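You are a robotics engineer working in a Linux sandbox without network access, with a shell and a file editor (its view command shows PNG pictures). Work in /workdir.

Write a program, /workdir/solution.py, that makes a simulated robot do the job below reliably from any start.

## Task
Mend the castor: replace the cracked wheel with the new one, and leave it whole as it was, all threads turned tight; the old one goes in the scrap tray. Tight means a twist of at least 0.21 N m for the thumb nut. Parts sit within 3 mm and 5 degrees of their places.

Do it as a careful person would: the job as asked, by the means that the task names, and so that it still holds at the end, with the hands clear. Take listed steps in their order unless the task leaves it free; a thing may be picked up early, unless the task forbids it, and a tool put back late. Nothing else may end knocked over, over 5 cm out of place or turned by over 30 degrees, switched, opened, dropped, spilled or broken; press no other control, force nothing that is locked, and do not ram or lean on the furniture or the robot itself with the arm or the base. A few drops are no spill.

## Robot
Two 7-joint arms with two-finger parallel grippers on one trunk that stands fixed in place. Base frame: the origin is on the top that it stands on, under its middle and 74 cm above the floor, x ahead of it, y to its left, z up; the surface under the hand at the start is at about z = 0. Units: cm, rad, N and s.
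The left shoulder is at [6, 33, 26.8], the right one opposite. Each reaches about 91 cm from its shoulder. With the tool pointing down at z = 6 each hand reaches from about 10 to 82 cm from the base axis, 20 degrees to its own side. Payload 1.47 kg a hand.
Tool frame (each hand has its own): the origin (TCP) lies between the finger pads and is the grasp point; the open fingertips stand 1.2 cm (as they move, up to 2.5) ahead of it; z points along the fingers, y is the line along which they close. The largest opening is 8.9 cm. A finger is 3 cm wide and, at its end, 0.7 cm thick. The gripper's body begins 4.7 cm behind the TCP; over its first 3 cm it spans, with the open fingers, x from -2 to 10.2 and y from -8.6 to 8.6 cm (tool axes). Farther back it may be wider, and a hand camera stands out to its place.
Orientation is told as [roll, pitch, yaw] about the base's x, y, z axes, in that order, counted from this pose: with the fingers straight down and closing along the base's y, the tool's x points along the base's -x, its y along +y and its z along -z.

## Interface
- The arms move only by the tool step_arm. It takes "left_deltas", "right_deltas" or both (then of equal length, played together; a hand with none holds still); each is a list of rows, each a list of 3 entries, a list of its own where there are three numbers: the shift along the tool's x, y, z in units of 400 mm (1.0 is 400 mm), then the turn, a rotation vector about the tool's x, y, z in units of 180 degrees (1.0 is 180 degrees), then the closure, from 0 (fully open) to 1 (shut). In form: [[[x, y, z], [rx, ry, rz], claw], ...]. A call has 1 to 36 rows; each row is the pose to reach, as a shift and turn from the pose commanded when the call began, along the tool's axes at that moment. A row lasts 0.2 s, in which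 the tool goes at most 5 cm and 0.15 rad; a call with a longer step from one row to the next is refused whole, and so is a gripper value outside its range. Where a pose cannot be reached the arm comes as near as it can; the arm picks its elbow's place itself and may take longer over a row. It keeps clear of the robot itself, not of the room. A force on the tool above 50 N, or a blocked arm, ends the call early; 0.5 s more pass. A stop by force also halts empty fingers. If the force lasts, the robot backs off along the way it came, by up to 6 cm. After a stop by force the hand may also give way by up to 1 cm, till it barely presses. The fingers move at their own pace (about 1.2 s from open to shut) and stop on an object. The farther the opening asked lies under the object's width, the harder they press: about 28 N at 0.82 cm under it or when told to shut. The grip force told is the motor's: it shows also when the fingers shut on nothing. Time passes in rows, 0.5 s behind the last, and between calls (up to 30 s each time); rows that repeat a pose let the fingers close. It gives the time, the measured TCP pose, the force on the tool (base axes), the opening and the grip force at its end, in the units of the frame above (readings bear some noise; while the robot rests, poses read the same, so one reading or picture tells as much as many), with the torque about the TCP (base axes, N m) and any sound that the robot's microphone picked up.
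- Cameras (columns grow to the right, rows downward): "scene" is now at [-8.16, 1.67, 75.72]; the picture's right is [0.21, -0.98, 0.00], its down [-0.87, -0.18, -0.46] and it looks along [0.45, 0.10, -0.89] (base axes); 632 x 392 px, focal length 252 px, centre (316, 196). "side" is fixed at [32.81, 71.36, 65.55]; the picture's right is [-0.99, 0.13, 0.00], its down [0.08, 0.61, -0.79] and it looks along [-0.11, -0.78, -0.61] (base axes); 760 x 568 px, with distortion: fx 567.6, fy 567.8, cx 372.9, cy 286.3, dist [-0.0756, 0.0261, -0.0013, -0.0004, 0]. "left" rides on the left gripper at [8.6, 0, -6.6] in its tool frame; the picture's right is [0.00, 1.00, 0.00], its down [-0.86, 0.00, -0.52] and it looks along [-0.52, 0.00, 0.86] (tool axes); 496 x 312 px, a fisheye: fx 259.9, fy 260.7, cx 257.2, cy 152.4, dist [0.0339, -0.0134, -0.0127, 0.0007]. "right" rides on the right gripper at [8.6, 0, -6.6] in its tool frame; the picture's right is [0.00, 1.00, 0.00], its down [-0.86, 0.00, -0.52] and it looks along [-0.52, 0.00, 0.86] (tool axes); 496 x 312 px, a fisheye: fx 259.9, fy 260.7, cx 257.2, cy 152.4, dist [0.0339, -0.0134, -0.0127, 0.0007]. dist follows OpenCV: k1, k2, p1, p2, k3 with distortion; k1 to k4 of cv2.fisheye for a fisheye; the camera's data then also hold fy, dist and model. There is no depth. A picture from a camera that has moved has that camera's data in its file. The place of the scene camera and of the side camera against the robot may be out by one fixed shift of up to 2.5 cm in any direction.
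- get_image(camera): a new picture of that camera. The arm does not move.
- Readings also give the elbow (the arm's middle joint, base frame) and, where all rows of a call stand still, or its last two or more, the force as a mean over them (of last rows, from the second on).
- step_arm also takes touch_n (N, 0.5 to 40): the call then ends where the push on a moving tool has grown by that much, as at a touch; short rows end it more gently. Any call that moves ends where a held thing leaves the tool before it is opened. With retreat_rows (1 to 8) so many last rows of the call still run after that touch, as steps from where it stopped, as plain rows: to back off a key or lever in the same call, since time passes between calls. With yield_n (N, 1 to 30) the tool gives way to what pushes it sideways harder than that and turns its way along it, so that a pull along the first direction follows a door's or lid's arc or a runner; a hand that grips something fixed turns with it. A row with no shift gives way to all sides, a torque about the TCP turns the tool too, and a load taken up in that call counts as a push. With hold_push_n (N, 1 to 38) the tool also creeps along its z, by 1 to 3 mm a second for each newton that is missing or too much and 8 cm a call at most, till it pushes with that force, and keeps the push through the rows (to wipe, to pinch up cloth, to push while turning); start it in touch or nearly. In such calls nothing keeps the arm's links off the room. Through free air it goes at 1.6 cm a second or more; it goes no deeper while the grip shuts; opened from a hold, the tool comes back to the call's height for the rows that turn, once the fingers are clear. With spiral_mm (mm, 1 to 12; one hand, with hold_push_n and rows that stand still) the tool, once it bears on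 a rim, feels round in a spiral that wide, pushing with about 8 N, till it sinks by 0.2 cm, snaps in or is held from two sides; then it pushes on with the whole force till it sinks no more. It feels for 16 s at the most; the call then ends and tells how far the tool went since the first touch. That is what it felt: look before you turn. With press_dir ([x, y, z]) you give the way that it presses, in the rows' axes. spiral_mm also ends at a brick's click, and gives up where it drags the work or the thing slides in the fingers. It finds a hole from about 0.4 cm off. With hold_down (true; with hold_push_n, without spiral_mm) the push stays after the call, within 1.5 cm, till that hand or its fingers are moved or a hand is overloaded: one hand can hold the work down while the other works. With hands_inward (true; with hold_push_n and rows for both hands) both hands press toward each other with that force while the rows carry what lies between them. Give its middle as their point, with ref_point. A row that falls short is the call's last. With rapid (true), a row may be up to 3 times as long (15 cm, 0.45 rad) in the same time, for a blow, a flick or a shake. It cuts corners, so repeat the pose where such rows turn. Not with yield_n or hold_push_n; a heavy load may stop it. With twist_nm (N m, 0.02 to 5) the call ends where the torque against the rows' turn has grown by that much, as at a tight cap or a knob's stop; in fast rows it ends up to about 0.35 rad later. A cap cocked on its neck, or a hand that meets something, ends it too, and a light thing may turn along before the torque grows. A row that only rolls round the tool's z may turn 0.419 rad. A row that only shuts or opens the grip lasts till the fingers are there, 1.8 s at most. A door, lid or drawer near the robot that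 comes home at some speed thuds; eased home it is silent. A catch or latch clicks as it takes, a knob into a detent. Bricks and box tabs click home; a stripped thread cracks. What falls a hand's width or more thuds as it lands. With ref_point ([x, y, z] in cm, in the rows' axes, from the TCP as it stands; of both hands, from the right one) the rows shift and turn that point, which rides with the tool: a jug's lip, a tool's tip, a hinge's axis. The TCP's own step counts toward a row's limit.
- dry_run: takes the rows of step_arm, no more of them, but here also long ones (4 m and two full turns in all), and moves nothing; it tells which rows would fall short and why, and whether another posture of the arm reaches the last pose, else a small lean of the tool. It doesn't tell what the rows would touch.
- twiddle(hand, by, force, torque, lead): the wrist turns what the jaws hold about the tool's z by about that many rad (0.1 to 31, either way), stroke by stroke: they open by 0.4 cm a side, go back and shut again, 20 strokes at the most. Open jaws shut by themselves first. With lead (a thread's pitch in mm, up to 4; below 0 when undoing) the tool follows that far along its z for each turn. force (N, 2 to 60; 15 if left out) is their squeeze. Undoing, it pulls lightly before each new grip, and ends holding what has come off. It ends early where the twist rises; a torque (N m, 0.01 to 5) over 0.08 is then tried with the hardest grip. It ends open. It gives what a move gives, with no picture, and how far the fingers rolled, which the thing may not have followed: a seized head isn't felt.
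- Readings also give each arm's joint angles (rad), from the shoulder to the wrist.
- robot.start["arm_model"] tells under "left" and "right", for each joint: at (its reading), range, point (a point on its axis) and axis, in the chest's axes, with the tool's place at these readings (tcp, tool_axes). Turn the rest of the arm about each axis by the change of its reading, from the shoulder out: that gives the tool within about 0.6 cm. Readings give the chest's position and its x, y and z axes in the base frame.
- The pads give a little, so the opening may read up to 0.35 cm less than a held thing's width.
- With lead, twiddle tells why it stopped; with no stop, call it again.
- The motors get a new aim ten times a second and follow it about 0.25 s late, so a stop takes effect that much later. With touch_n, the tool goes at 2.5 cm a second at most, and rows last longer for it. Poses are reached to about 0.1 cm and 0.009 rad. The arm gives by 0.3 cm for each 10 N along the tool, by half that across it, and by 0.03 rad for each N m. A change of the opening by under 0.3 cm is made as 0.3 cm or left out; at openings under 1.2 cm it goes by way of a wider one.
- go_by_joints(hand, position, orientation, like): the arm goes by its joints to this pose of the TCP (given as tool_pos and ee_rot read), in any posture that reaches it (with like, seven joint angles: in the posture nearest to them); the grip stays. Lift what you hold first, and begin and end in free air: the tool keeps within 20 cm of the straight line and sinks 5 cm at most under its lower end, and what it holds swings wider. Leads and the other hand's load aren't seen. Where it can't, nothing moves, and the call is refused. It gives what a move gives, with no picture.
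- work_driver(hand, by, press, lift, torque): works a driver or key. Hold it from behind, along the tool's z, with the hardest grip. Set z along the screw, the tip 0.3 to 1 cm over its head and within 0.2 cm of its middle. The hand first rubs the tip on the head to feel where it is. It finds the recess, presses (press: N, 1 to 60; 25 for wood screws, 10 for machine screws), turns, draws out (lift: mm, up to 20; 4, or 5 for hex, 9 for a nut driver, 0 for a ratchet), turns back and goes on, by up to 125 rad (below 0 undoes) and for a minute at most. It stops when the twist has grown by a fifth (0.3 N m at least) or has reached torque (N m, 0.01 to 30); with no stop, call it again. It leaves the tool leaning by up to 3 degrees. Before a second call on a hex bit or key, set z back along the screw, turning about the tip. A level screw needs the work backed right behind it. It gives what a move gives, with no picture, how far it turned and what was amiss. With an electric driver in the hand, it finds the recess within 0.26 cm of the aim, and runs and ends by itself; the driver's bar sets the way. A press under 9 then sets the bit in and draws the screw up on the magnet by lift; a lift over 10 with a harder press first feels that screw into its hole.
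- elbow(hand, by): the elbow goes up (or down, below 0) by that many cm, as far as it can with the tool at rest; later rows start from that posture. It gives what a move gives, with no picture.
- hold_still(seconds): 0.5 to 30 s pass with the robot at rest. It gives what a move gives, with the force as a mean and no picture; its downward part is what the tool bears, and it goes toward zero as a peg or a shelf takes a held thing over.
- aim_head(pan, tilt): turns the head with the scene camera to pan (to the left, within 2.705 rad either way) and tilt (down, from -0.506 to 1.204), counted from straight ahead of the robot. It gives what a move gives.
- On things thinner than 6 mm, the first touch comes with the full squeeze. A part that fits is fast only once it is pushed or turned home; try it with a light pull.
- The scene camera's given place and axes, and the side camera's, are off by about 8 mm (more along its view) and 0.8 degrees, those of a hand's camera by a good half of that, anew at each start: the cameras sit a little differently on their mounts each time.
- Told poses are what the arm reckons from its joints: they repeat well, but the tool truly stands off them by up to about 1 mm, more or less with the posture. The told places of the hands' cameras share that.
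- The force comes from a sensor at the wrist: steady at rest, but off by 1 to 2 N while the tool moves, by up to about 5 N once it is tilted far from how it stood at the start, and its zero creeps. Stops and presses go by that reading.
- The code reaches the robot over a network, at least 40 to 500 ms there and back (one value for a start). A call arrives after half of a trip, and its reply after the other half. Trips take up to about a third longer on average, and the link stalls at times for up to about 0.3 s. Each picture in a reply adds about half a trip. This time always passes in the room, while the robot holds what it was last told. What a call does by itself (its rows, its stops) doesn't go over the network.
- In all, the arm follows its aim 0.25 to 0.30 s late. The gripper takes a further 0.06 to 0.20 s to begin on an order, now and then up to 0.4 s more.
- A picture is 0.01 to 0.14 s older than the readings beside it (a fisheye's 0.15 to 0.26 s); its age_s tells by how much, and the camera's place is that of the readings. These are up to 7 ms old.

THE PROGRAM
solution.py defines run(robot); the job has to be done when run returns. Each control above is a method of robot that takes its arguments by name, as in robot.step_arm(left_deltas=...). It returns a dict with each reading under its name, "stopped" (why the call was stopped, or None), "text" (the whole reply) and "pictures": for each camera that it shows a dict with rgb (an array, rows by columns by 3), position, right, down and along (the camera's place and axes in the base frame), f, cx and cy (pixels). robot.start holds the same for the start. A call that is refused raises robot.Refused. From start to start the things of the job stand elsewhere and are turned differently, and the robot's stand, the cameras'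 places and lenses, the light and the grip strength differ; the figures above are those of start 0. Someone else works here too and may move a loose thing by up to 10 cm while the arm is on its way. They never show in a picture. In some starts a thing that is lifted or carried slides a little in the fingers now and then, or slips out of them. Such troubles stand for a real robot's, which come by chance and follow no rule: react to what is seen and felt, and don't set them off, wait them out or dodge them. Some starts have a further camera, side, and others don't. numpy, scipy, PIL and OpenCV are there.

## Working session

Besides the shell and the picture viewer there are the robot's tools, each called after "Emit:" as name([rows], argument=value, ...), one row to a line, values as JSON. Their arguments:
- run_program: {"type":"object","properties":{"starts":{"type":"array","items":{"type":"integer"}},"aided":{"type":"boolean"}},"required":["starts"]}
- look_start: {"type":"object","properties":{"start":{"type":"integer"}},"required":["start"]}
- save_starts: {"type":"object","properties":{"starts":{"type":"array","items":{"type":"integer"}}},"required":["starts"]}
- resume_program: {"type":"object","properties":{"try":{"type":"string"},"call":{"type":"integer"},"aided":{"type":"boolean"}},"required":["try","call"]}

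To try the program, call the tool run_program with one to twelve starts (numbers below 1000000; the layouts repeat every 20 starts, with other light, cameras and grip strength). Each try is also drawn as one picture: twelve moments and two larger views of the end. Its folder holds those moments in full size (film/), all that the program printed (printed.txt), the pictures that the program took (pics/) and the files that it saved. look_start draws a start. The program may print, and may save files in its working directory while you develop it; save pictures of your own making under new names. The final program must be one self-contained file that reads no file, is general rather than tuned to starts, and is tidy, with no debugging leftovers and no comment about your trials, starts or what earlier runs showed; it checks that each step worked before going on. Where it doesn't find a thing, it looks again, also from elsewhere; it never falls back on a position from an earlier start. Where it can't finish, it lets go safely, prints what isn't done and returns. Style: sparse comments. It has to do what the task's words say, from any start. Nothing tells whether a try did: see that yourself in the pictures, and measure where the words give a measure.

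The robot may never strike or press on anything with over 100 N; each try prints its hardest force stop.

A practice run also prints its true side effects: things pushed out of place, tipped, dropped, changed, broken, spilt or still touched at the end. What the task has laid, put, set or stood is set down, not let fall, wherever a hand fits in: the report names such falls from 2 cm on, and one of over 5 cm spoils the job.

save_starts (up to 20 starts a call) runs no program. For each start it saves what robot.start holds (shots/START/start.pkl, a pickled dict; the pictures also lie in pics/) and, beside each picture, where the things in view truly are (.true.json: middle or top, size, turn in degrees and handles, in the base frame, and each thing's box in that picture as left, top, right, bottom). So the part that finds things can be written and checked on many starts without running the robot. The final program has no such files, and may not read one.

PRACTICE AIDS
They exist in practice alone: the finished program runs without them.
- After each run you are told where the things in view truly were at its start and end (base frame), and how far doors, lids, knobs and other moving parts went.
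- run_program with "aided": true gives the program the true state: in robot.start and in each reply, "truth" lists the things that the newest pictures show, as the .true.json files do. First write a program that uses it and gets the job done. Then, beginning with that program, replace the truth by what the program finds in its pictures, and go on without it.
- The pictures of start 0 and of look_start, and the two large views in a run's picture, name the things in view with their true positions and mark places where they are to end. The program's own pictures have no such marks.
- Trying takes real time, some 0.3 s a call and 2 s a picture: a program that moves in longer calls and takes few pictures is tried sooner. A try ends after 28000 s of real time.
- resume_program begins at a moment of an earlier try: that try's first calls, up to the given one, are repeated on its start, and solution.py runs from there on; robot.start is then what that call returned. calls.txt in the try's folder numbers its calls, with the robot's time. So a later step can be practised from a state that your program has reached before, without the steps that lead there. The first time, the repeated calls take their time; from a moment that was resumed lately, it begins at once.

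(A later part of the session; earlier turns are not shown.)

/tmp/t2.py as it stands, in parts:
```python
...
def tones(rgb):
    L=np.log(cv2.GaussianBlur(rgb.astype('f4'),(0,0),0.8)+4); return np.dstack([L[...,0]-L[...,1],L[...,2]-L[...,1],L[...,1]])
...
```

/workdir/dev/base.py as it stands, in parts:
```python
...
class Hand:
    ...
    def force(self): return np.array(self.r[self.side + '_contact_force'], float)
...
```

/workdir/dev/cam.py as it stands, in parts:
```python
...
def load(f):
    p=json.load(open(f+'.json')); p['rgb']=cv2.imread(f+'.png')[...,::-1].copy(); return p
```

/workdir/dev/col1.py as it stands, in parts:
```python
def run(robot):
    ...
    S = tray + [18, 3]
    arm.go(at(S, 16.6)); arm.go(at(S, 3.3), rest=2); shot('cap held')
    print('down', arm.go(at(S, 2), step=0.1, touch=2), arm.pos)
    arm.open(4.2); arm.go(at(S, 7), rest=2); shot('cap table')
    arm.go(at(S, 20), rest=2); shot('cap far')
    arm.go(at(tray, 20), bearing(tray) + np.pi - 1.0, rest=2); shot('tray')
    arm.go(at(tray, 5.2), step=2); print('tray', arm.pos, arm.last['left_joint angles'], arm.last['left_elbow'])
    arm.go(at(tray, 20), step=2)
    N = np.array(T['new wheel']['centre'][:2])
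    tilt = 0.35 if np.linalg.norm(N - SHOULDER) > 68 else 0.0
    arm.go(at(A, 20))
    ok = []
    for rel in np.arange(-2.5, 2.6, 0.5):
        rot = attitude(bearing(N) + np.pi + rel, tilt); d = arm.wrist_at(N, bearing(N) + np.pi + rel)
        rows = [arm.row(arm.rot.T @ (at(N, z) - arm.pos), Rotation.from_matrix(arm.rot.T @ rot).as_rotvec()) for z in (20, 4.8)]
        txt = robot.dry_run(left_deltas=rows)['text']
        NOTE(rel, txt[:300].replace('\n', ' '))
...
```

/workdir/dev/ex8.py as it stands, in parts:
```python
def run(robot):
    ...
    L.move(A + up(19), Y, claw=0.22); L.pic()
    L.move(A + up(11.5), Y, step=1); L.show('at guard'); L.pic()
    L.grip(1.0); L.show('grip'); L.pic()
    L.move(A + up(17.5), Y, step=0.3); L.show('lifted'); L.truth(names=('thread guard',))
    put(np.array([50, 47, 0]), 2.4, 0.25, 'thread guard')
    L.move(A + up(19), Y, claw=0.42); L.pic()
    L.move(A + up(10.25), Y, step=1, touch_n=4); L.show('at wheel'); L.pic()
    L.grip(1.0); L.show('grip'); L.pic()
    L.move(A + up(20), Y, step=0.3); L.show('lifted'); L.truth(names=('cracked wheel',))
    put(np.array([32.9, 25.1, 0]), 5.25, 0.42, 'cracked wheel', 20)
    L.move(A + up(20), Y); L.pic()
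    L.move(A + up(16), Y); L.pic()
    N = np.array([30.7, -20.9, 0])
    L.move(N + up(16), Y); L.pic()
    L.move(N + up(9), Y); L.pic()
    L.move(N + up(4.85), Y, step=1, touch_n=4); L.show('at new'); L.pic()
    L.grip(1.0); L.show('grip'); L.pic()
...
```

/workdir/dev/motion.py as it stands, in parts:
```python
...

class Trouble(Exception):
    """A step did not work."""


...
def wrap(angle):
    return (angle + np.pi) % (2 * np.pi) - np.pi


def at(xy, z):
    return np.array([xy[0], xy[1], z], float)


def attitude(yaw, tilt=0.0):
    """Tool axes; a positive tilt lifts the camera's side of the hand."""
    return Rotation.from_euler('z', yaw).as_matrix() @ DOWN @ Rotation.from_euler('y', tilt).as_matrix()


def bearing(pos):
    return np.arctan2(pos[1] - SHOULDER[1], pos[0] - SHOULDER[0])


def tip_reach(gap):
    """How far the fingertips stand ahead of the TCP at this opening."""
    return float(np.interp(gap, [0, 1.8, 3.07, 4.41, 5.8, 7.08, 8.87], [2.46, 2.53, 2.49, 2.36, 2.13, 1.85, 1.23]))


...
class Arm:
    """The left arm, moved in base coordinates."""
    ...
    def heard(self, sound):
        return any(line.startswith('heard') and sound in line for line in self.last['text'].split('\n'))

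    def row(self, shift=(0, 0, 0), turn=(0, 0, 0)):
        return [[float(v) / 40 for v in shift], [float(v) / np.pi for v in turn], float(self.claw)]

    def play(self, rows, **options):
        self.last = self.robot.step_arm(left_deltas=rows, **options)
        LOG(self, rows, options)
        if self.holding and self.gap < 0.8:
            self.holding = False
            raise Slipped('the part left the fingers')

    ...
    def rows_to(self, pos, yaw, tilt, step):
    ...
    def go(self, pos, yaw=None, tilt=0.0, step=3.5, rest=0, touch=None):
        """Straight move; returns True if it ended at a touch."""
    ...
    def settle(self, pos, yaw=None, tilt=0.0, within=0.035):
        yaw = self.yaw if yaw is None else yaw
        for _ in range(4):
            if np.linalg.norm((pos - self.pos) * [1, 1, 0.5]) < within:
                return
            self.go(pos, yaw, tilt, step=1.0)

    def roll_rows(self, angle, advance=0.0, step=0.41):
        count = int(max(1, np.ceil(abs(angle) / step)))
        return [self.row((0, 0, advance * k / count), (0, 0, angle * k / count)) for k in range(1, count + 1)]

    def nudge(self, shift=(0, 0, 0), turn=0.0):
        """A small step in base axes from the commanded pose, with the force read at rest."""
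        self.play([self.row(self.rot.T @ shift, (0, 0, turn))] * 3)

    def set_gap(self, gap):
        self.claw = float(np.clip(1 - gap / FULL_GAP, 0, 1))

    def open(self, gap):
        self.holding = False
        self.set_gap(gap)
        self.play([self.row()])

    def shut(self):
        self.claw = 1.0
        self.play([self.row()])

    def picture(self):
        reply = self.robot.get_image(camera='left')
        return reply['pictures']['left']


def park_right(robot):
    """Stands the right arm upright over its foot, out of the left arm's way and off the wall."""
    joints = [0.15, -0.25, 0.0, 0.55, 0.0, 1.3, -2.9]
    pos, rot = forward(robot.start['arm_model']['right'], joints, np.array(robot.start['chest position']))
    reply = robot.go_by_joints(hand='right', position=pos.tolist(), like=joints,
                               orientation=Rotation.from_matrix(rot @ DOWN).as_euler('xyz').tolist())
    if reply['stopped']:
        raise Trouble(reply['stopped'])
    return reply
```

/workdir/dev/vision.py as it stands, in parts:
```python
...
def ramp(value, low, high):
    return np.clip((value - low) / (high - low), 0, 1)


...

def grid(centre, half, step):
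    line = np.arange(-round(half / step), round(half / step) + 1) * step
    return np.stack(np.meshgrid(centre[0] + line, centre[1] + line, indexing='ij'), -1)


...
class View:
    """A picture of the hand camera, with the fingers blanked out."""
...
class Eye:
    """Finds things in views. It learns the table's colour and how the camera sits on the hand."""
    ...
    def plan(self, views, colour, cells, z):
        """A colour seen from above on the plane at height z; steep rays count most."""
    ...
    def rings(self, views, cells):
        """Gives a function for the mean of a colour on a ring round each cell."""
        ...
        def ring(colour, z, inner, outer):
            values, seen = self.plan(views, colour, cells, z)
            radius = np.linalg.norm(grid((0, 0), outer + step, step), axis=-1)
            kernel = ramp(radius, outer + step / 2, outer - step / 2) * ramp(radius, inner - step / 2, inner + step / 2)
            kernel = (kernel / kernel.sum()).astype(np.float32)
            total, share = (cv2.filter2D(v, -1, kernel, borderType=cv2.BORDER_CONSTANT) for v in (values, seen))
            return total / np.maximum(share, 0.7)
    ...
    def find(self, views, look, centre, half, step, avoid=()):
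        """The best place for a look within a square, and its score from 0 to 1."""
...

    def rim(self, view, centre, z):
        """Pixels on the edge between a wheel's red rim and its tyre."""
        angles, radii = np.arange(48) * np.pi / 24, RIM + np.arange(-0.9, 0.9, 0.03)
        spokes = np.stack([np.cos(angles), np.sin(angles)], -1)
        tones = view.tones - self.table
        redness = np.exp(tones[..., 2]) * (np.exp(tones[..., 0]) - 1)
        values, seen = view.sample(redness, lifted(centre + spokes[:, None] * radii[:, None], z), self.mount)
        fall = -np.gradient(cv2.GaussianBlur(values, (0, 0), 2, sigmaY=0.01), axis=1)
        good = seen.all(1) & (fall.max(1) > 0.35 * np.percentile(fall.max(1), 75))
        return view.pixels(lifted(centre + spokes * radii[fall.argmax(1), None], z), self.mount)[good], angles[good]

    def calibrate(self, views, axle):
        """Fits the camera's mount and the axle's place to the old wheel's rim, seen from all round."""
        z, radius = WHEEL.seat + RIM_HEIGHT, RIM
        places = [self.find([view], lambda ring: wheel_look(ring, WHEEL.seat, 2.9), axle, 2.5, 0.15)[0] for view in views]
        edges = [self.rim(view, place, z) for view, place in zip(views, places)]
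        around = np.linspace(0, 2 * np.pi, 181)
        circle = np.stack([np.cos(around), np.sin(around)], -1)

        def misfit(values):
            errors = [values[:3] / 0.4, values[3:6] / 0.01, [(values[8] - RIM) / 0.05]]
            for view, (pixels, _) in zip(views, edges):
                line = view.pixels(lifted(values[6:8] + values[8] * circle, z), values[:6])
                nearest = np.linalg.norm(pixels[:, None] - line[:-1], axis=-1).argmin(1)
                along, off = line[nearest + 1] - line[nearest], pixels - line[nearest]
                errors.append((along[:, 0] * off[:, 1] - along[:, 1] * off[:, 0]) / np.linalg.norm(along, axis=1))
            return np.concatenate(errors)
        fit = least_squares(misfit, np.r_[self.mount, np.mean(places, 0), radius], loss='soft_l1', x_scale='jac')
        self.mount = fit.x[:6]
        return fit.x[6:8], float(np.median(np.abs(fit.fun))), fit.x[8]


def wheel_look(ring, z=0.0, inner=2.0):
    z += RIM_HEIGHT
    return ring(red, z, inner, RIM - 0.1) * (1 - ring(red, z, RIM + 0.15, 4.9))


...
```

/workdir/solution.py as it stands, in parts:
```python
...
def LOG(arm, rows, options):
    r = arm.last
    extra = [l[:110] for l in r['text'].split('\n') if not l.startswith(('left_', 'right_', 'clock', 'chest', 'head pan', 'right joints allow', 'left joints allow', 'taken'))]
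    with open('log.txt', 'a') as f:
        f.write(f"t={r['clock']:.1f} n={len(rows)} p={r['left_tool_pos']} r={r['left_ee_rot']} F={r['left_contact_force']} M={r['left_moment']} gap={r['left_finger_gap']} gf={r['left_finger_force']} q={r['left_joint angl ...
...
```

```bash
cd /workdir && cat > /tmp/t5.py <<'E'
import pickle,sys,time
from types import SimpleNamespace as NS
exec(open('dev/motion.py').read()); RIM=3.9; RIM_HEIGHT=2.0; WHEEL=NS(seat=5.4); NUT=NS(seat=10.1)
exec(open('dev/vision.py').read())
np.set_printoptions(precision=3,suppress=True,linewidth=200)
ims=[]
for s in (19,3,12):
    S=pickle.load(open(f'runs/013_start{s}/shots.pkl','rb'))
    V=[View(x['pic'],x['pos'],x['rot'],x['gap']) for x in S]
    th={t['name']:t for x in S[:4] for t in x['truth']}; A=np.array(th['cracked wheel']['centre'][:2]); N=np.array(th['new wheel']['centre'][:2])
    eye=Eye(V[:4]); eye.calibrate(V[4:10],A)
    for k,v in enumerate(V):
        p,sc=eye.find([v],wheel_look,N,3,0.05)
        if sc<0.85: continue
        lum=lambda t:np.exp(t[...,2])
        q,s2=eye.find([v],lambda ring:ring(lum,3.6,0.75,1.2)-ring(lum,3.6,0,0.6),p,1.5,0.05)
        d=N-v.origin[:2]; sl=np.linalg.norm(d)/(v.origin[2]-2.5); u=d/np.linalg.norm(d)
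        print(s,k,'slope %.2f'%sl,'rim z %.2f'%(2+(p-q)@u/sl),p-N,q-N,round(sc,2))
    cells=grid((35,5),55,0.5)
    im=np.dstack([eye.plan(V[:4],f,cells,0)[0] for f in (pale,bare,red)])
    ims.append((im[::-1,::-1]*255).astype('u1'))
cv2.imwrite('/tmp/a.png',cv2.resize(np.hstack(ims),None,fx=2.5,fy=2.5))
E
python3 /tmp/t5.py
```

```text
19 1 slope 0.31 rim z 2.18 [-0.233 -0.114] [-0.258 -0.062] 0.99
19 2 slope 0.30 rim z 2.17 [-0.204  0.023] [-0.221 -0.026] 0.99
19 3 slope 0.28 rim z 2.22 [-0.087 -0.006] [-0.022  0.008] 0.99
19 4 slope 0.50 rim z 2.23 [-0.069 -0.145] [-0.005 -0.042] 1.0
19 5 slope 1.14 rim z 2.15 [-0.243 -0.142] [-0.092  0.054] 0.93
19 6 slope 0.69 rim z 2.24 [-0.048 -0.208] [ 0.02  -0.055] 0.98
19 16 slope 0.36 rim z 2.18 [-0.082 -0.012] [-0.047 -0.068] 1.0
19 17 slope 0.54 rim z 2.22 [-0.077  0.01 ] [-0.023 -0.095] 0.99
3 1 slope 1.02 rim z 2.22 [ 0.156 -0.185] [0.119 0.039] 0.95
3 2 slope 0.49 rim z 2.23 [ 0.024 -0.098] [-0.03  -0.001] 0.99
3 3 slope 0.71 rim z 2.23 [ 0.186 -0.373] [ 0.232 -0.213] 0.97
3 4 slope 1.12 rim z 2.18 [ 0.122 -0.284] [ 0.184 -0.093] 0.94
3 5 slope 1.95 rim z 2.15 [ 0.127 -0.253] [0.126 0.035] 0.9
3 8 slope 1.64 rim z 2.16 [ 0.221 -0.248] [0.143 0.009] 0.9
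3 16 slope 0.22 rim z 2.10 [-0.021 -0.211] [-0.009 -0.229] 1.0
3 17 slope 0.31 rim z 2.01 [ 0.024 -0.142] [ 0.021 -0.146] 0.97
12 1 slope 0.77 rim z 2.22 [0.232 0.02 ] [0.199 0.187] 0.97
12 2 slope 0.25 rim z 2.22 [0.033 0.033] [-0.004  0.076] 0.99
12 3 slope 0.53 rim z 2.24 [ 0.123 -0.171] [ 0.185 -0.059] 0.99
12 16 slope 0.36 rim z 2.20 [0.055 0.025] [ 0.071 -0.047] 1.0
12 17 slope 0.54 rim z 2.25 [ 0.061 -0.003] [ 0.094 -0.133] 0.99
```

View /tmp/a.png

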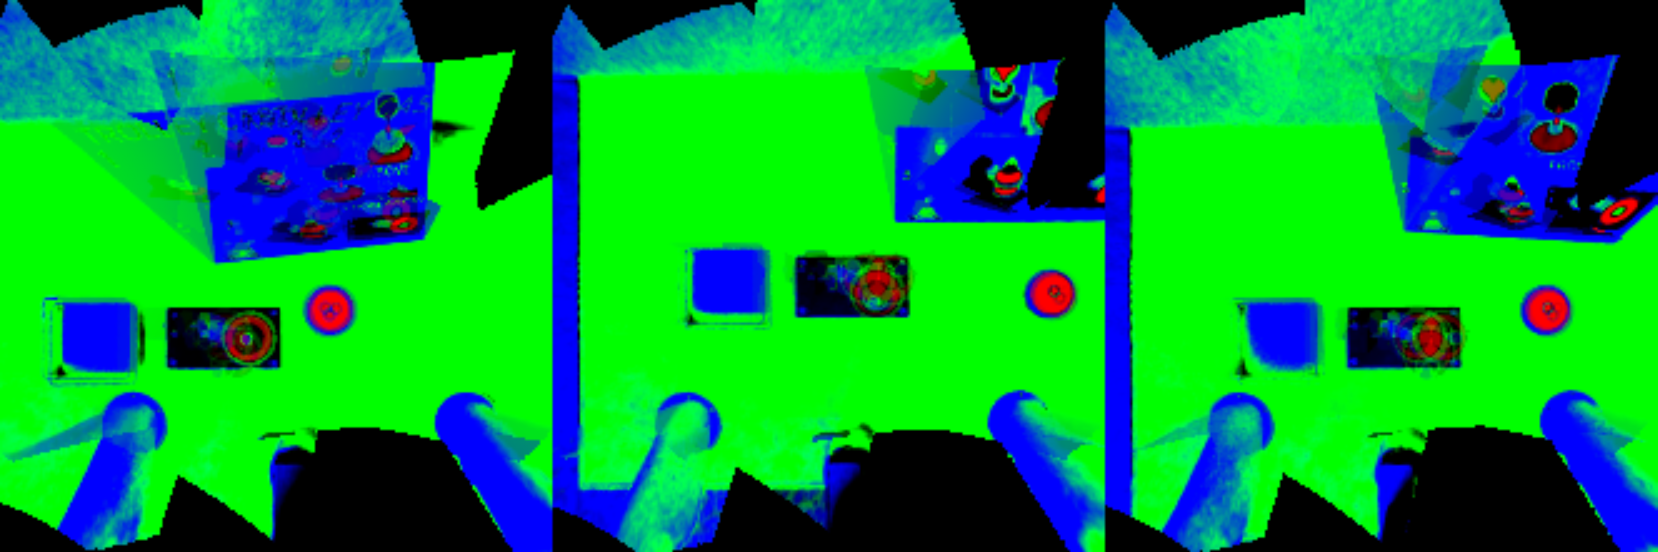

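```bash
cd /workdir && python3 - <<'E'
s=open('dev/vision.py').read()
s=s.replace('''def grid(centre''','''def edgy(tones):
    return ramp(np.hypot(*np.gradient(tones[..., 2])), 0.02, 0.07)


def light(tones):
    return np.exp(tones[..., 2])


def grid(centre''')
s=s.replace('''    def rim(self, view''','''    def find_tray(self, views, centre, half):
        """The tray's middle, its turn and a score, from its rim and its pale floor."""
        step = 0.4
        cells = grid(centre, half + 12, step)
        ring, edges = self.rings(views, cells), self.plan(views, edgy, cells, TRAY_HEIGHT)[0]
        floor = ring(pale, 0.4, 4.5, 6.5) * (1 - ring(edgy, 0.4, 4.5, 6)) * ramp(ring(bare, 0, 12, 14), 0.3, 0.6)
        floor *= np.abs(cells - centre).max(-1) <= half
        best = (np.array(centre, float), 0.0, 0.0)
        for turn in np.radians(np.arange(0, 180, 4)):
            outline = ramp(np.abs(outside_tray(grid((0, 0), 12, step), turn) + 0.15), 0.6, 0.2)
            score = cv2.filter2D(edges, -1, (outline / outline.sum()).astype(np.float32)) * np.sqrt(np.maximum(floor, 0))
            if score.max() > best[2]:
                best = (cells[np.unravel_index(score.argmax(), score.shape)], turn, float(score.max()))
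        return best

    def rim(self, view''')
s=s.replace('''def wheel_look(''','''def outside_tray(offsets, turn):
    """The distance outward from the wall of a tray with this turn."""
    axes = Rotation.from_euler('z', turn).as_matrix()[:2, :2]
    return (np.abs(offsets @ axes) - TRAY_HALF).max(-1)


def wheel_look(''')
open('dev/vision.py','w').write(s)
E
cat > /tmp/t6.py <<'E'
import pickle,sys,time
from types import SimpleNamespace as NS
exec(open('dev/motion.py').read()); RIM=3.9; RIM_HEIGHT=2.2; WHEEL=NS(seat=5.4); NUT=NS(seat=10.1); TRAY_HEIGHT=4; TRAY_HALF=np.array([8,7.5])
exec(open('dev/vision.py').read())
np.set_printoptions(precision=3,suppress=True,linewidth=200)
for s in (19,3,12):
    S=pickle.load(open(f'runs/013_start{s}/shots.pkl','rb'))
    V=[View(x['pic'],x['pos'],x['rot'],x['gap']) for x in S]
    th={t['name']:t for x in S[:4] for t in x['truth']}; A=np.array(th['cracked wheel']['centre'][:2]); T=np.array(th['scrap tray']['centre'][:2])
    eye=Eye(V[:4]); t0=time.time(); r=eye.find_tray(V[:4],(35,5),50); print(s,r[0]-T,r[1:],time.time()-t0, 'other',eye.find_tray(V[:4],(40,-20),25))
    eye.calibrate(V[4:10],A); r=eye.find_tray(V[:4],(35,5),50); print(s,r[0]-T,r[1:]); r=eye.find_tray([V[15]],T+3,12); print(s,r[0]-T,r[1:])
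E
python3 /tmp/t6.py
```

```text
19 [-0.3  0.1] (np.float64(1.6057029118347832), 0.7463274598121643) 0.6164381504058838 other (array([ 47.6, -16.4]), np.float64(1.53588974175501), 0.2415238469839096)
19 [ 0.1 -0.3] (np.float64(1.6057029118347832), 0.7880454659461975)
19 [ 0.2 -0.2] (np.float64(1.53588974175501), 0.5102474689483643)
3 [ 0.5 -0.1] (np.float64(1.6057029118347832), 0.707543134689331) 0.5752601623535156 other (array([ 53.2, -15.6]), np.float64(0.0), 0.38857802748680115)
3 [ 0.5 -0.5] (np.float64(1.6057029118347832), 0.691079318523407)
3 [ 1.  -0.6] (np.float64(0.0), 0.5068007707595825)
12 [ 0.5 -0.9] (np.float64(1.6057029118347832), 0.6972634792327881) 0.557823896408081 other (array([51.6, -7.2]), np.float64(3.07177948351002), 0.3133876919746399)
12 [ 0.1 -0.5] (np.float64(1.6057029118347832), 0.7357943058013916)
12 [ 0.2 -0.2] (np.float64(1.6057029118347832), 0.4488770365715027)
```

```bash
cd /workdir && python3 - <<'E'
s=open('dev/vision.py').read()
a=s.index("    def find_tray("); b=s.index("    def rim(self")
s=s[:a]+'''    def find_tray(self, views, centre, half, empty=True):
        """The tray's middle, its turn and a score, from its rim and, while it is empty, its plain floor."""
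        step = 0.4
        cells = grid(centre, half + 14, step)
        ring, edges = self.rings(views, cells), self.plan(views, edgy, cells, TRAY_HEIGHT)[0]
        likely = np.abs(cells - centre).max(-1) <= half
        if empty:
            likely = (likely * ramp(ring(pale, 0.4, 0, 5.5), 0.35, 0.6) * ramp(ring(edgy, 0.4, 0, 5), 0.2, 0.08)
                      * ramp(ring(bare, 0, 12, 14), 0.25, 0.45))
        best = (np.array(centre, float), 0.0, 0.0)
        for turn in np.radians(np.arange(0, 180, 3)):
            outline = ramp(np.abs(outside_tray(grid((0, 0), 12, step), turn) + 0.15), 0.6, 0.2)
            score = cv2.filter2D(edges, -1, (outline / outline.sum()).astype(np.float32)) * likely
            if score.max() > best[2]:
                best = (cells[np.unravel_index(score.argmax(), score.shape)], turn, float(score.max()))
        return best

'''+s[b:]
open('dev/vision.py','w').write(s)
E
python3 /tmp/t6.py; grep -h "##" runs/013_start3/log.txt | cut -c1-330 | sed -n '1p;4,6p'
```

```text
19 [-0.3  0.1] (np.float64(1.5707963267948966), 0.837189793586731) 0.7263550758361816 other (array([38. ,  4.4]), np.float64(1.5184364492350666), 0.0009686886332929134)
19 [ 0.1 -0.3] (np.float64(1.5707963267948966), 0.8809178471565247)
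19 [ 0.2 -0.2] (np.float64(1.5707963267948966), 0.5301461815834045)
3 [ 0.5 -0.1] (np.float64(1.5707963267948966), 0.7861519455909729) 0.6769750118255615 other (array([ 64.8, -11.6]), np.float64(0.05235987755982989), 0.1966060996055603)
3 [ 0.1 -0.5] (np.float64(1.5707963267948966), 0.7713993787765503)
3 [ 0.2 -0.2] (np.float64(1.5707963267948966), 0.5492011308670044)
12 [ 0.1 -0.5] (np.float64(1.5707963267948966), 0.7469260096549988) 0.6498134136199951 other (array([54.4,  0. ]), np.float64(1.1519173063162575), 0.11579109728336334)
12 [ 0.1 -0.5] (np.float64(1.5707963267948966), 0.7821826338768005)
12 [ 0.2 -0.2] (np.float64(1.5707963267948966), 0.47809717059135437)
## -2.5 left hand would fall short: row 1, 2 (row 1: the arm is stretched; short by 10.9 cm and 0.785 rad; no clear posture reaches the last pose from here)
## -1.0 left hand would fall short: row 1 (row 1: the arm is stretched; short by 1.1 cm and 0.035 rad; another posture of the arm reaches the last pose)
## -0.5 every row is in reach
## 0.0 every row is in reach
```

```bash
cd /workdir && python3 - <<'E'
import pickle,numpy as np
s=pickle.load(open('shots/3/start.pkl','rb')); m=s['arm_model']['left']
np.set_printoptions(precision=2,suppress=True)
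print(np.array(m['point']),m['tcp'],m['range'],s['chest position'])
P=np.array(m['point']); print(np.linalg.norm(P[3]-P[1]),np.linalg.norm(P[5]-P[3]),np.linalg.norm(m['tcp']-P[5]))
for k in range(20):
    s=pickle.load(open(f'shots/{k}/start.pkl','rb')); print(k,s['chest position'],s['left_tool_pos'],s['right_tool_pos'],s['right_elbow'],s['left_ee_rot'],s['left_joint angles'][6]) if k%3==0 else 0
E
```

```text
[[ 6.   33.    0.  ]
 [ 6.   33.    0.  ]
 [-0.37 41.11 27.43]
 [ 3.61 38.19 29.22]
 [30.89 17.83 37.87]
 [30.89 17.83 37.87]
 [36.89 13.16 28.17]] [36.9, 13.16, 13.19] [[-3.05433, 3.05433], [-2.02458, 2.05949], [-3.05433, 3.05433], [-0.05236, 3.15905], [-3.05433, 3.05433], [-1.65806, 3.10669], [-3.05433, 3.05433]] [0.0, 0.0, 26.8]
29.773421032860835 35.12193758892012 25.8269510395633
0 [0.01, -0.02, 26.79] [37.12, 12.4, 40.3] [34.54, -18.36, 34.77] [1.9, -45.11, 53.69] [0.0, 0.0, 0.0] -2.48
3 [0.0, 0.0, 26.8] [36.91, 13.17, 39.99] [34.55, -18.43, 39.23] [2.69, -44.61, 53.99] [0.0, 0.0, 0.0] -2.48
6 [0.01, 0.0, 26.81] [39.91, 23.52, 42.0] [38.04, -9.29, 32.1] [4.7, -35.9, 56.4] [0.0, -0.001, 0.002] -2.374
9 [0.0, 0.01, 26.8] [38.22, 8.52, 32.49] [34.52, -18.55, 40.18] [2.79, -44.49, 54.1] [0.0, 0.0, 0.0] -2.492
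12 [0.02, 0.01, 26.81] [38.38, 7.68, 38.11] [34.83, -17.88, 41.77] [3.49, -43.6, 54.51] [0.0, 0.001, 0.0] -2.454
15 [0.01, 0.0, 26.8] [36.72, 13.52, 37.58] [34.77, -18.06, 39.11] [2.89, -44.31, 54.12] [0.0, 0.0, 0.0] -2.473
18 [-0.0, -0.0, 26.79] [46.2, 2.85, 35.26] [37.56, -26.99, 32.64] [3.62, -51.6, 49.9] [-0.002, -0.002, 0.0] -2.48
```

```bash
cd /workdir && cat > dev/head.py <<'E'
"""Mends the castor with the left arm and its hand camera. Lengths are in cm."""
from dataclasses import dataclass

import cv2
import numpy as np
from scipy.ndimage import distance_transform_edt, map_coordinates
from scipy.optimize import least_squares
from scipy.spatial.transform import Rotation


@dataclass(frozen=True)
class Part:
    name: str
    radius: float
    height: float
    width: float    # between the fingers
    opening: float  # of the fingers on their way to it
    grip: float     # TCP height over its underside
    seat: float     # height of its underside on the axle
    lands: float    # the same where it comes to rest when slid on


CAP = Part('cap', 0.9, 1.8, 1.8, 4.4, 2.8, 11.9, 12.05)
NUT = Part('nut', 1.5, 1.6, 2.87, 5.0, 2.8, 10.1, 10.85)
GUARD = Part('guard', 2.5, 1.0, 4.98, 7.1, 2.47, 9.1, 9.1)
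OLD_WHEEL = Part('cracked wheel', 5.0, 3.6, 3.33, 5.6, 4.85, 5.4, 5.4)
WHEEL = Part('new wheel', 5.0, 3.6, 3.33, 5.6, 4.85, 5.4, 5.4)
RIM, RIM_HEIGHT = 3.92, 2.2
STUD_TOP, CASTOR_TOP, PITCH = 13.0, 13.7, 0.125
TRAY_HALF, TRAY_HEIGHT, TRAY_FLOOR = np.array([8.0, 7.5]), 4.0, 0.4
TIGHT = 0.32

UP = np.array([0.0, 0.0, 1.0])
DOWN = np.diag([-1.0, 1.0, -1.0])
SHOULDER = np.array([6.0, 33.0])
FULL_GAP = 8.87
WRIST_LIMIT = 2.85
E
python3 - <<'E'
s=open('/workdir/dev/motion.py').read()
s=s[s.index('\n\nclass Trouble'):]
s=s.replace("        LOG(self, rows, options)\n","")
s=s.replace('''    def picture(self):
        reply = self.robot.get_image(camera='left')
        return reply['pictures']['left']
''','''    def reaches(self, pos, yaw, tilt=0.0):
        rows, _ = self.rows_to(pos, yaw, tilt, 3.5)
        return self.robot.dry_run(left_deltas=rows)['text'].startswith('every row')

    def view(self):
        return View(self.robot.get_image(camera='left')['pictures']['left'], self.pos, self.rot, self.gap)
''')
s=s.replace('''    joints = [0.15''','''    axes = Rotation.from_euler('xyz', robot.start['right_ee_rot']).as_matrix() @ DOWN
    robot.step_arm(right_deltas=[[(axes.T @ UP * k / 10).tolist(), [0.0, 0.0, 0.0], 0.0] for k in (1, 2, 3)])
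    joints = [0.15''')
s=s.replace('''def tip_reach(''','''def heading(yaw):
    """The way from the TCP to the camera's side."""
    return -np.array([np.cos(yaw), np.sin(yaw)])


def easy_yaw(pos):
    """The yaw with the wrist in the middle of its range and the camera on the far side."""
    return wrap(bearing(pos) + np.pi)


def lean_for(pos):
    """The tilt that the hand needs to get this far out."""
    distance = np.linalg.norm(pos[:2] - SHOULDER)
    return 0.0 if distance < 68.5 else float(np.arcsin(np.clip((distance - 67) / 24, 0.25, 0.72)))


def tip_reach(''')
open('/workdir/dev/motion.py','w').write(s)
E
cat > dev/bench.py <<'E'


class Bench:
    """A plan of the table: what stands tall on it, and where the loose things lie."""

    def __init__(self, eye, views, axle, wheel, tray, tray_turn):
        self.axle, self.tray, self.tray_turn = axle, tray, tray_turn
        self.places = {WHEEL: wheel}
        self.cells = grid((35, 0), 70, 1.0)
        taken = eye.plan(views, bare, self.cells, 0)[0] < 0.6
        taken &= (np.linalg.norm(self.cells - wheel, axis=-1) > 7) & (outside_tray(self.cells - tray, tray_turn) > 3.5)
        _, blobs, stats, _ = cv2.connectedComponentsWithStats(taken.astype(np.uint8))
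        taken &= stats[blobs, cv2.CC_STAT_AREA] > 8
        castor = (blobs == blobs[tuple(np.round(axle - self.cells[0, 0]).astype(int))])
        castor &= np.linalg.norm(self.cells - axle, axis=-1) < 20
        if castor.sum() > 450:
            castor &= np.linalg.norm(self.cells - axle, axis=-1) < 7
        self.fixed = distance_transform_edt(~taken) - distance_transform_edt(taken)
        self.tall = distance_transform_edt(~taken | castor)

    def room(self, layer, points):
        return map_coordinates(layer, np.moveaxis(points - self.cells[0, 0], -1, 0), order=1, mode='nearest')

    def loose_room(self, points, but):
        room = np.abs(outside_tray(points - self.tray, self.tray_turn))
        for part, place in self.places.items():
            if part is not but:
                room = np.minimum(room, np.linalg.norm(points - place, axis=-1) - part.radius)
        return room

    def hand_room(self, part, place, yaw):
        """The least clearance of fingers and hand on taking a part here with this yaw."""
        axes = attitude(yaw)[:2, :2]
        fingers = place + np.array([(x, side * (part.opening / 2 + y)) for x in (-1.5, 0, 1.5)
                                    for side in (-1, 1) for y in (0, 1.5)]) @ axes.T
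        body = place + np.array([(-4.5, 0), (-2, 8.6), (-2, -8.6), (2, 8.6), (2, -8.6), (7, 5), (7, -5),
                                 (10.5, 3), (10.5, -3)]) @ axes.T
        return min(self.loose_room(fingers, part).min() + 1, self.room(self.fixed, fingers).min(),
                   self.room(self.fixed, body).min() + 1)

    def free_spot(self, part):
        """The nearest place to the axle with room for the hand all round."""
        reach = np.linalg.norm(self.cells - SHOULDER, axis=-1)
        cost = (np.linalg.norm(self.cells - self.axle, axis=-1) + 10 * np.maximum(12 - self.fixed, 0)
                + 10 * np.maximum(max(part.radius + 3, 8) - self.loose_room(self.cells, part), 0)
                + 10 * np.maximum(np.abs(reach - 46) - 14, 0) + 10 * np.maximum(self.axle[0] - self.cells[..., 0], 0)
                + 1000 * (outside_tray(self.cells - self.tray, self.tray_turn) < 0))
        return self.cells[np.unravel_index(cost.argmin(), cost.shape)].copy()

    def travel_height(self, start, end, below):
        """The TCP height for a straight way, with something reaching this far below the TCP."""
        way = np.linspace(start[:2], end[:2], 40)
        room = self.room(self.tall, way).min()
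        over_castor = np.linalg.norm(way - self.axle, axis=-1).min() < 28
        return max(28 + below if room < 5.5 else 23 if room < 9 else 0, (CASTOR_TOP if over_castor else 4) + 1 + below)
E
cat > dev/job.py <<'E'


SURVEY = (((42, 28, 40), 1.0), ((30, 8, 40), 0.0), ((28, -18, 40), 0.0), ((36, -4, 40), 2.6))
SECOND_SURVEY = (((45, -18, 34), 2.0), ((24, -20, 34), 1.2), ((26, 2, 34), 1.0), ((50, 12, 34), 0.0), ((40, 42, 34), 2.4))
LOOKS = {CAP: cap_look, NUT: nut_look, GUARD: guard_look, WHEEL: wheel_look, OLD_WHEEL: wheel_look}


class Job:
    def __init__(self, robot):
        self.robot, self.arm = robot, Arm(robot)
        self.eye = self.bench = self.axle = self.yaw = self.strokes = None

    # Looking

    def survey(self, poses):
        arm, views = self.arm, []
        arm.go(at(arm.pos, max(arm.pos[2], 36)), tilt=arm.tilt)
        for pos, yaw in poses:
            arm.go(pos, yaw, 0.3, rest=2)
            views.append(arm.view())
        return views

    def look_round(self):
        self.arm.last = park_right(self.robot)
        views = []
        for poses in (SURVEY, SECOND_SURVEY):
            views += self.survey(poses)
            eye = self.eye = Eye(views)
            axle, castor_score = eye.find(views, castor_look, (38, 0), 45, 0.4)
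            wheel, wheel_score = eye.find(views, wheel_look, (38, 0), 55, 0.4, [(axle, 10)])
            tray, turn, tray_score = eye.find_tray(views, (38, 0), 55)
            if castor_score > 0.3 and wheel_score > 0.62 and tray_score > 0.4:
                break
        else:
            raise Trouble('the castor, the new wheel or the tray is not to be seen')
        self.bench = Bench(eye, views, axle, wheel, tray, turn)
        self.yaw = easy_yaw(axle) - 0.6
        close = []
        self.travel(axle, 26, easy_yaw(axle) + 0.8)
        for wrist, z in ((0.8, 26), (2.36, 17.5), (0.79, 17.5), (-0.79, 17.5), (-2.36, 17.5), (-0.6, 23)):
            self.arm.go(at(axle, z), easy_yaw(axle) + wrist, rest=2)
            close.append(self.arm.view())
        self.axle, misfit = eye.calibrate(close, axle)
        if misfit > 0.8 or np.linalg.norm(self.axle - axle) > 2:
            raise Trouble('the axle is not clearly seen')
        self.bench = Bench(eye, views, self.axle, eye.find(views, wheel_look, wheel, 3, 0.3)[0], tray, turn)

    def spot(self, views, part, centre, half, step):
        """Where a part stands in these views, or None."""
        avoid = [(self.axle, 6)]
        if part in (WHEEL, OLD_WHEEL):
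            avoid += [(place, 6) for other, place in self.bench.places.items() if other.radius > 4 and other is not part]
        place, score = self.eye.find(views, LOOKS[part], centre, half, step, avoid)
        return place if score > 0.6 else None

    def hover(self, place, z):
        tilt = lean_for(place)
        self.travel(place - heading(easy_yaw(place)) * z * np.tan(tilt) * 0.5, z, easy_yaw(place) - 0.6 * (tilt == 0), tilt)

    def locate(self, part):
        """Finds a loose part, first where it was last, and leaves the hand over it."""
        place = self.bench.places[part]
        for poses in (None, SURVEY, SECOND_SURVEY):
            if poses:
                place = self.spot(self.survey(poses), part, (38, 0), 58, 0.3)
            for _ in range(3):
                if place is None:
                    break
                self.hover(place, 23 if self.bench.room(self.bench.tall, place[None])[0] < 12 else 19)
                last, place = place, self.spot([self.arm.view()], part, place, 13, 0.15)
                if place is not None and np.linalg.norm(place - last) < 2.5:
                    self.bench.places[part] = place
                    return place
        raise Trouble(f'the {part.name} is not to be found')

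    # Carrying

    def travel(self, place, z, yaw=None, tilt=0.0, part=None):
        """Up, over and down to a pose; with a part in the hand, gently."""
        arm, step = self.arm, 2.0 if part else 3.5
        if np.linalg.norm(place - arm.pos[:2]) > 3:
            level = self.bench.travel_height(arm.pos, place, part.grip if part else 2.6)
            if arm.pos[2] < level - 0.3:
                arm.go(at(arm.pos, level), tilt=arm.tilt, step=step)
            if z < level - 0.3:
                arm.go(at(place, level), yaw, tilt, step=step)
        arm.go(at(place, z), yaw, tilt, step=step, rest=2)

    def grasp(self, part, pos, yaw, tilt=0.0):
        """Lowers the open fingers round a part and shuts them; tells whether it is between them."""
        arm = self.arm
        if arm.go(pos, yaw, tilt, step=0.5, touch=7):
            return False
        arm.settle(pos, yaw, tilt, within=0.06)
        arm.shut()
        arm.holding = abs(arm.gap - part.width) < 0.3
        return arm.holding

    def grip_yaws(self, part, place):
        """The best yaw to take a part with, after one across it that centres it, if there is room."""
        wrists = np.arange(-13, 14) * np.pi / 16
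        if lean_for(place):
            wrists = wrists[np.abs(wrists) < 0.45]
        room = {wrist: min(self.bench.hand_room(part, place, easy_yaw(place) + wrist), 3.0) for wrist in wrists}
        plans = [((one,), room[one] - 3.5) for one in wrists]
        plans += [((one, two), min(room[one], room[two]) - 10 * (min(room[one], room[two]) < 0.5))
                  for one in wrists for two in wrists if abs(abs(one - two) - np.pi / 2) < 0.01]
        plans.sort(key=lambda plan: -plan[1] + 0.1 * abs(plan[0][-1] + 0.6) + 0.1 * abs(plan[0][0]))
        for plan, _ in plans[:24:2] + [plan for plan in plans if len(plan[0]) == 1][:12]:
            yaws = [easy_yaw(place) + wrist for wrist in plan]
            if all(self.arm.reaches(at(place, part.grip), yaw, lean_for(place)) for yaw in yaws):
                return yaws
        raise Trouble(f'the {part.name} is out of reach')

    def pick(self, part, floor=0.0):
        """Takes a part from the table."""
        arm = self.arm
        for _ in range(4):
            arm.set_gap(part.opening)
            place = self.locate(part)
            tilt, yaws = lean_for(place), self.grip_yaws(part, place)
            reach = tip_reach(part.width)
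            z = floor + part.grip + reach * (np.cos(tilt) - 1) + 1.5 * np.sin(tilt)
            back = heading(yaws[0]) * min(2 * tilt, 0.6)
            arm.go(at(place - back, arm.pos[2]), yaws[0], tilt)
            arm.go(at(place - back, z + 5.5), yaws[0], tilt, step=2, rest=2)
            seen = self.spot([arm.view()], part, place, 3, 0.08)
            if seen is not None and np.linalg.norm(seen - place) < 1.2:
                place = seen
                for yaw in yaws:
                    if arm.holding:
                        arm.open(part.opening)
                        arm.go(at(arm.pos, z + 0.4), yaw)
                    if not self.grasp(part, at(place - back, z), yaw, tilt):
                        break
                if arm.holding:
                    self.bench.places[part] = place
                    return
            arm.open(part.opening)
            arm.go(at(arm.pos, 19), tilt=tilt)
        raise Trouble(f'the {part.name} could not be taken')

    def set_down(self, part, place, floor=0.0):
        arm = self.arm
        tilt, yaw = max(arm.tilt, 0) * (arm.tilt > 0.1), easy_yaw(place) - 0.6
        self.travel(place, floor + part.grip + 2.5, yaw, tilt, part)
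        if not arm.go(at(place, floor + part.grip - 0.7), yaw, tilt, step=0.15, touch=2.5):
            raise Trouble(f'the {part.name} met no table')
        height = arm.pos[2] - part.grip
        arm.open(part.opening)
        self.bench.places[part] = np.array(place)
        arm.go(at(place, arm.pos[2] + 4), yaw, tilt, step=1.5)
        return height

    # Taking apart

    def grip_on_axle(self, part, z=None, yaw=None):
        arm, yaw = self.arm, self.yaw if yaw is None else yaw
        arm.set_gap(part.opening)
        self.travel(self.axle, 17.5, yaw)
        if not self.grasp(part, at(self.axle, z or part.seat + part.grip), yaw):
            raise Trouble(f'the {part.name} is not on the axle')

    def feel_axle(self):
        """Shut on the fixed cap, the fingers draw the hand onto the axle along their line."""
        arm, z = self.arm, CAP.seat + CAP.grip
        self.grip_on_axle(CAP, yaw=self.yaw + np.pi / 2)
        for yaw in (self.yaw, None):
            arm.nudge()
            line = arm.rot[:2, 1]
            self.axle = self.axle + line * ((arm.pos[:2] - self.axle) @ line)
            if yaw is not None:
                arm.open(CAP.opening)
                arm.go(at(self.axle, z), yaw)
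                self.grasp(CAP, at(self.axle, z), yaw)

    def lift_off(self, part):
        arm = self.arm
        if arm.go(at(self.axle, STUD_TOP + part.grip + 0.8), step=0.4, touch=12):
            raise Trouble(f'the {part.name} does not come off')

    def pull_cap(self):
        arm = self.arm
        for _ in range(22):
            arm.nudge(UP * 0.1)
            if arm.heard('pop'):
                arm.nudge()
                return
        raise Trouble('the cap does not come off')

    def held_fast(self):
        """A light pull on the part in the fingers."""
        arm = self.arm
        arm.nudge()
        before = arm.force[2]
        arm.nudge(UP * 0.18)
        pull = before - arm.force[2]
        arm.nudge(UP * -0.18)
        return pull > 1.5

    def regrip_nut(self, wrist, z):
        arm = self.arm
        arm.open(NUT.opening)
        arm.play(arm.roll_rows(arm.wrist - wrist))
        arm.settle(at(self.axle, z))
        arm.shut()
        arm.holding = abs(arm.gap - NUT.width) < 0.3
        if not arm.holding:
            raise Trouble('the nut is not between the fingers')

    def unscrew(self):
        arm, z = self.arm, NUT.seat + NUT.grip
        self.grip_on_axle(NUT, yaw=easy_yaw(self.axle) - 2.7)
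        for self.strokes in range(1, 13):
            angle = WRIST_LIMIT - arm.wrist
            rise = angle / (2 * np.pi) * PITCH
            arm.play(arm.roll_rows(-angle, -rise))
            if arm.stopped:
                raise Trouble('the nut does not turn')
            if not self.held_fast():
                return
            z = min(z + rise, NUT.lands + NUT.grip)
            self.regrip_nut(-WRIST_LIMIT, z)
        raise Trouble('the nut does not come off')

    def take_off(self, part):
        if part is CAP:
            self.feel_axle()
            self.pull_cap()
        elif part is NUT:
            self.unscrew()
        else:
            self.grip_on_axle(part)
        self.lift_off(part)

    def park(self, part):
        self.take_off(part)
        self.set_down(part, self.bench.free_spot(part))

    def find_tray(self):
        bench = self.bench
        self.travel(bench.tray, 30, easy_yaw(bench.tray) - 0.6, 0.3)
        tray, turn, score = self.eye.find_tray([self.arm.view()], bench.tray, 13)
        for poses in (SURVEY, SECOND_SURVEY):
            if score < 0.35:
                tray, turn, score = self.eye.find_tray(self.survey(poses), (38, 0), 55)
        if score < 0.35:
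            raise Trouble('the tray is not to be found')
        bench.tray, bench.tray_turn = tray, turn

    def scrap(self):
        self.find_tray()
        self.take_off(OLD_WHEEL)
        self.set_down(OLD_WHEEL, self.bench.tray, TRAY_FLOOR)
        self.hover(self.bench.tray, 24)
        view = self.arm.view()
        place, score = self.eye.find([view], lambda ring: wheel_look(ring, TRAY_FLOOR), self.bench.tray, 8, 0.2)
        tray, turn, tray_score = self.eye.find_tray([view], place, 5, empty=False)
        if score < 0.6 or tray_score < 0.35:
            raise Trouble('the cracked wheel is not in the tray')

    # Putting together

    def slide_on(self, part):
        """Lowers the held part over the stud; tells whether it went all the way."""
        arm = self.arm
        over = at(self.axle, STUD_TOP + part.grip + 1.2)
        self.travel(self.axle, over[2], self.yaw, part=part)
        arm.settle(over, self.yaw)
        goal = part.lands + part.grip
        for _ in range(4):
            arm.go(at(arm.pos, goal - 0.7), self.yaw, step=0.15, touch=3)
            if arm.pos[2] < goal + 0.45:
                return True
            arm.play([arm.row()] * 4, hold_push_n=8, spiral_mm=5)
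            if arm.pos[2] < goal + 0.45:
                return True
        return False

    def put_on(self, part):
        arm = self.arm
        self.pick(part)
        for _ in range(4):
            if arm.tilt < 0.1 and self.slide_on(part):
                del self.bench.places[part]
                return
            self.set_down(part, self.bench.free_spot(part))
            self.pick(part)
        raise Trouble(f'the {part.name} does not go on the axle')

    def let_go(self, part):
        self.arm.open(part.opening)
        self.arm.go(at(self.axle, 17.5), step=1.5)

    def fit(self, part):
        self.put_on(part)
        self.let_go(part)

    def screw_on(self):
        arm, z = self.arm, NUT.lands + NUT.grip
        self.put_on(NUT)
        for stroke in range(14):
            self.regrip_nut(WRIST_LIMIT, z)
            step = 0.25 if stroke < self.strokes - 1 else 0.05
            while arm.wrist > 0.1 - WRIST_LIMIT:
                angle = min(arm.wrist + WRIST_LIMIT, 35 * step)
                wrist = arm.wrist
                arm.play(arm.roll_rows(angle, angle / (2 * np.pi) * PITCH, step), twist_nm=0.14)
                z -= (wrist - arm.wrist) / (2 * np.pi) * PITCH
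                if arm.stopped and self.tighten():
                    self.let_go(NUT)
                    return
            z = max(z, NUT.seat + NUT.grip - 0.1)
            if stroke == 0 and not self.held_fast():
                raise Trouble('the nut does not take the thread')
        raise Trouble('the nut does not get tight')

    def tighten(self):
        """Turns on in small steps; tells whether the twist has reached its mark."""
        arm = self.arm
        for _ in range(30):
            if arm.wrist < -WRIST_LIMIT - 0.1:
                break
            arm.nudge(turn=0.025)
            if arm.twist > TIGHT:
                return True
        return False

    def press_cap(self):
        arm = self.arm
        self.put_on(CAP)
        self.let_go(CAP)
        arm.shut()
        arm.settle(at(self.axle, 17))
        if not arm.go(at(self.axle, 15.6), step=0.1, touch=2.5):
            raise Trouble('the cap is not on the stud')
        for _ in range(26):
            arm.nudge(np.r_[np.clip(self.axle - arm.pos[:2], -0.1, 0.1), -0.1])
            if arm.heard('snap') or arm.force[2] > 44:
                break
        snapped = arm.heard('snap')
        arm.go(at(arm.pos, 20), step=1)
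        if not snapped:
            raise Trouble('the cap does not snap on')

    def clear_away(self):
        arm = self.arm
        arm.open(min(arm.gap + 2.5, FULL_GAP))
        arm.go(at(arm.pos, max(arm.pos[2], 34)), tilt=arm.tilt)


def run(robot):
    job = Job(robot)
    steps = [('find the castor', job.look_round),
             ('pull off the cap', lambda: job.park(CAP)),
             ('undo the nut', lambda: job.park(NUT)),
             ('take off the guard', lambda: job.park(GUARD)),
             ('put the cracked wheel in the tray', job.scrap),
             ('fit the new wheel', lambda: job.fit(WHEEL)),
             ('fit the guard', lambda: job.fit(GUARD)),
             ('tighten the nut', job.screw_on),
             ('press on the cap', job.press_cap)]
    try:
        while steps:
            steps[0][1]()
            steps.pop(0)
        print('The castor is mended.')
    except (Trouble, robot.Refused) as trouble:
        print(f'Stopped: {trouble}. Not done: {"; ".join(name for name, _ in steps)}.')
    job.clear_away()
E
sed -i 's/return fit.x\[6:8\], float(np.median(np.abs(fit.fun))), fit.x\[8\]/return fit.x[6:8], float(np.median(np.abs(fit.fun)))/' dev/vision.py
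cat > dev/log.py <<'E'


import pickle, traceback
np.set_printoptions(precision=2, suppress=True, linewidth=200)
SHOTS, DEPTH, CALLS = [], [0], [0]
def NOTE(*a):
    with open('log.txt', 'a') as f: f.write(' '.join(str(x) for x in a) + '\n')
class Proxy:
    def __init__(self, robot): self._r = robot; self.start = robot.start; self.Refused = robot.Refused; self.T = {}; self.last = robot.start
    def __getattr__(self, name):
        fn = getattr(self._r, name)
        def call(**kw):
            CALLS[0] += 1
            try: r = fn(**kw)
            except self.Refused as e: NOTE(f'  [{CALLS[0]}] REFUSED', name, e); raise
            tr = r.get('truth') or []
            ch = ''
            for t in tr:
                if 'centre' in t:
                    key = (t['centre'], t.get('tilt'))
                    if self.T.get(t['name']) != key: ch += f" T:{t['name']}{t['centre']}t{t.get('tilt')}y{t.get('yaw')}"
                    self.T[t['name']] = key
            if name == 'get_image':
                l = self.last
                SHOTS.append(dict(call=CALLS[0], pic={k: v for k, v in r['pictures']['left'].items() if k != 'rgb'}, truth=tr, pos=l['left_tool_pos'], rot=l['left_ee_rot'], gap=l['left_finger_gap']))
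                pickle.dump(SHOTS, open('shots.pkl', 'wb')); NOTE(f'  [{CALLS[0]}] pic {len(SHOTS) - 1}', ch)
            elif name == 'dry_run': NOTE(f'  [{CALLS[0]}] dry', r['text'][:140].replace('\n', ' '))
            else:
                self.last = r
                extra = [l[:150] for l in r['text'].split('\n') if not l.startswith(('left_', 'right_', 'clock', 'chest', 'head pan', 'right joints allow', 'left joints allow', 'taken', 'truth'))]
                rows = kw.get('left_deltas') or []; opts = {k: v for k, v in kw.items() if not k.endswith('deltas')}
                NOTE(f"  [{CALLS[0]}] t={r['clock']:.0f} n={len(rows)} p={r['left_tool_pos']} r={r['left_ee_rot']} F={r['left_contact_force']} Mz={r['left_moment'][2]} gap={r['left_finger_gap']} j7={r['left_joint angles'][6]} {opts or ''} {' | '.join(extra)}{ch}")
            return r
        return call
def brief(v):
    if isinstance(v, Part): return v.name
    if isinstance(v, View): return 'view'
    if isinstance(v, (list, tuple)): return '(' + ','.join(brief(x) for x in v) + ')'
    if isinstance(v, float): return f'{v:.2f}'
    return getattr(v, '__name__', None) or str(v)
def trace(cls, names):
    for n in names:
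        def wrap_(fn, n=n):
            def g(self, *a, **k):
                if cls is Job: NOTE('#' * (DEPTH[0] + 1), n, *[brief(x) for x in a])
                DEPTH[0] += 1
                try: v = fn(self, *a, **k)
                except Exception as e:
                    NOTE('!' * DEPTH[0], n, repr(e)); raise
                finally: DEPTH[0] -= 1
                if v is not None and n != 'survey': NOTE('=' * (DEPTH[0] + 1), n, *([brief(x) for x in a[1:2]] if cls is Eye else []), '->', brief(v))
                return v
            return g
        setattr(cls, n, wrap_(getattr(cls, n)))
trace(Job, [n for n, f in vars(Job).items() if callable(f) and n not in ('__init__', 'travel', 'hover', 'spot')])
trace(Eye, ['find', 'find_tray', 'calibrate'])
trace(Bench, ['free_spot'])
_run = run
def run(robot):
    try: _run(Proxy(robot))
    except Exception: NOTE(traceback.format_exc()); raise
E
cat > dev/build.sh <<'E'
#!/bin/sh
cd /workdir
cat dev/head.py dev/motion.py dev/vision.py dev/bench.py dev/job.py > dev/clean.py
if [ "$1" = final ]; then cp dev/clean.py solution.py; else cat dev/clean.py dev/log.py $1 > solution.py; fi
python3 -m py_compile solution.py && wc -l solution.py
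E
chmod +x dev/build.sh; dev/build.sh; sed -n 1,12p dev/motion.py
```

```text
888 solution.py


class Trouble(Exception):
    """A step did not work."""


class Slipped(Trouble):
    """The held part has left the fingers."""


def wrap(angle):
    return (angle + np.pi) % (2 * np.pi) - np.pi
```

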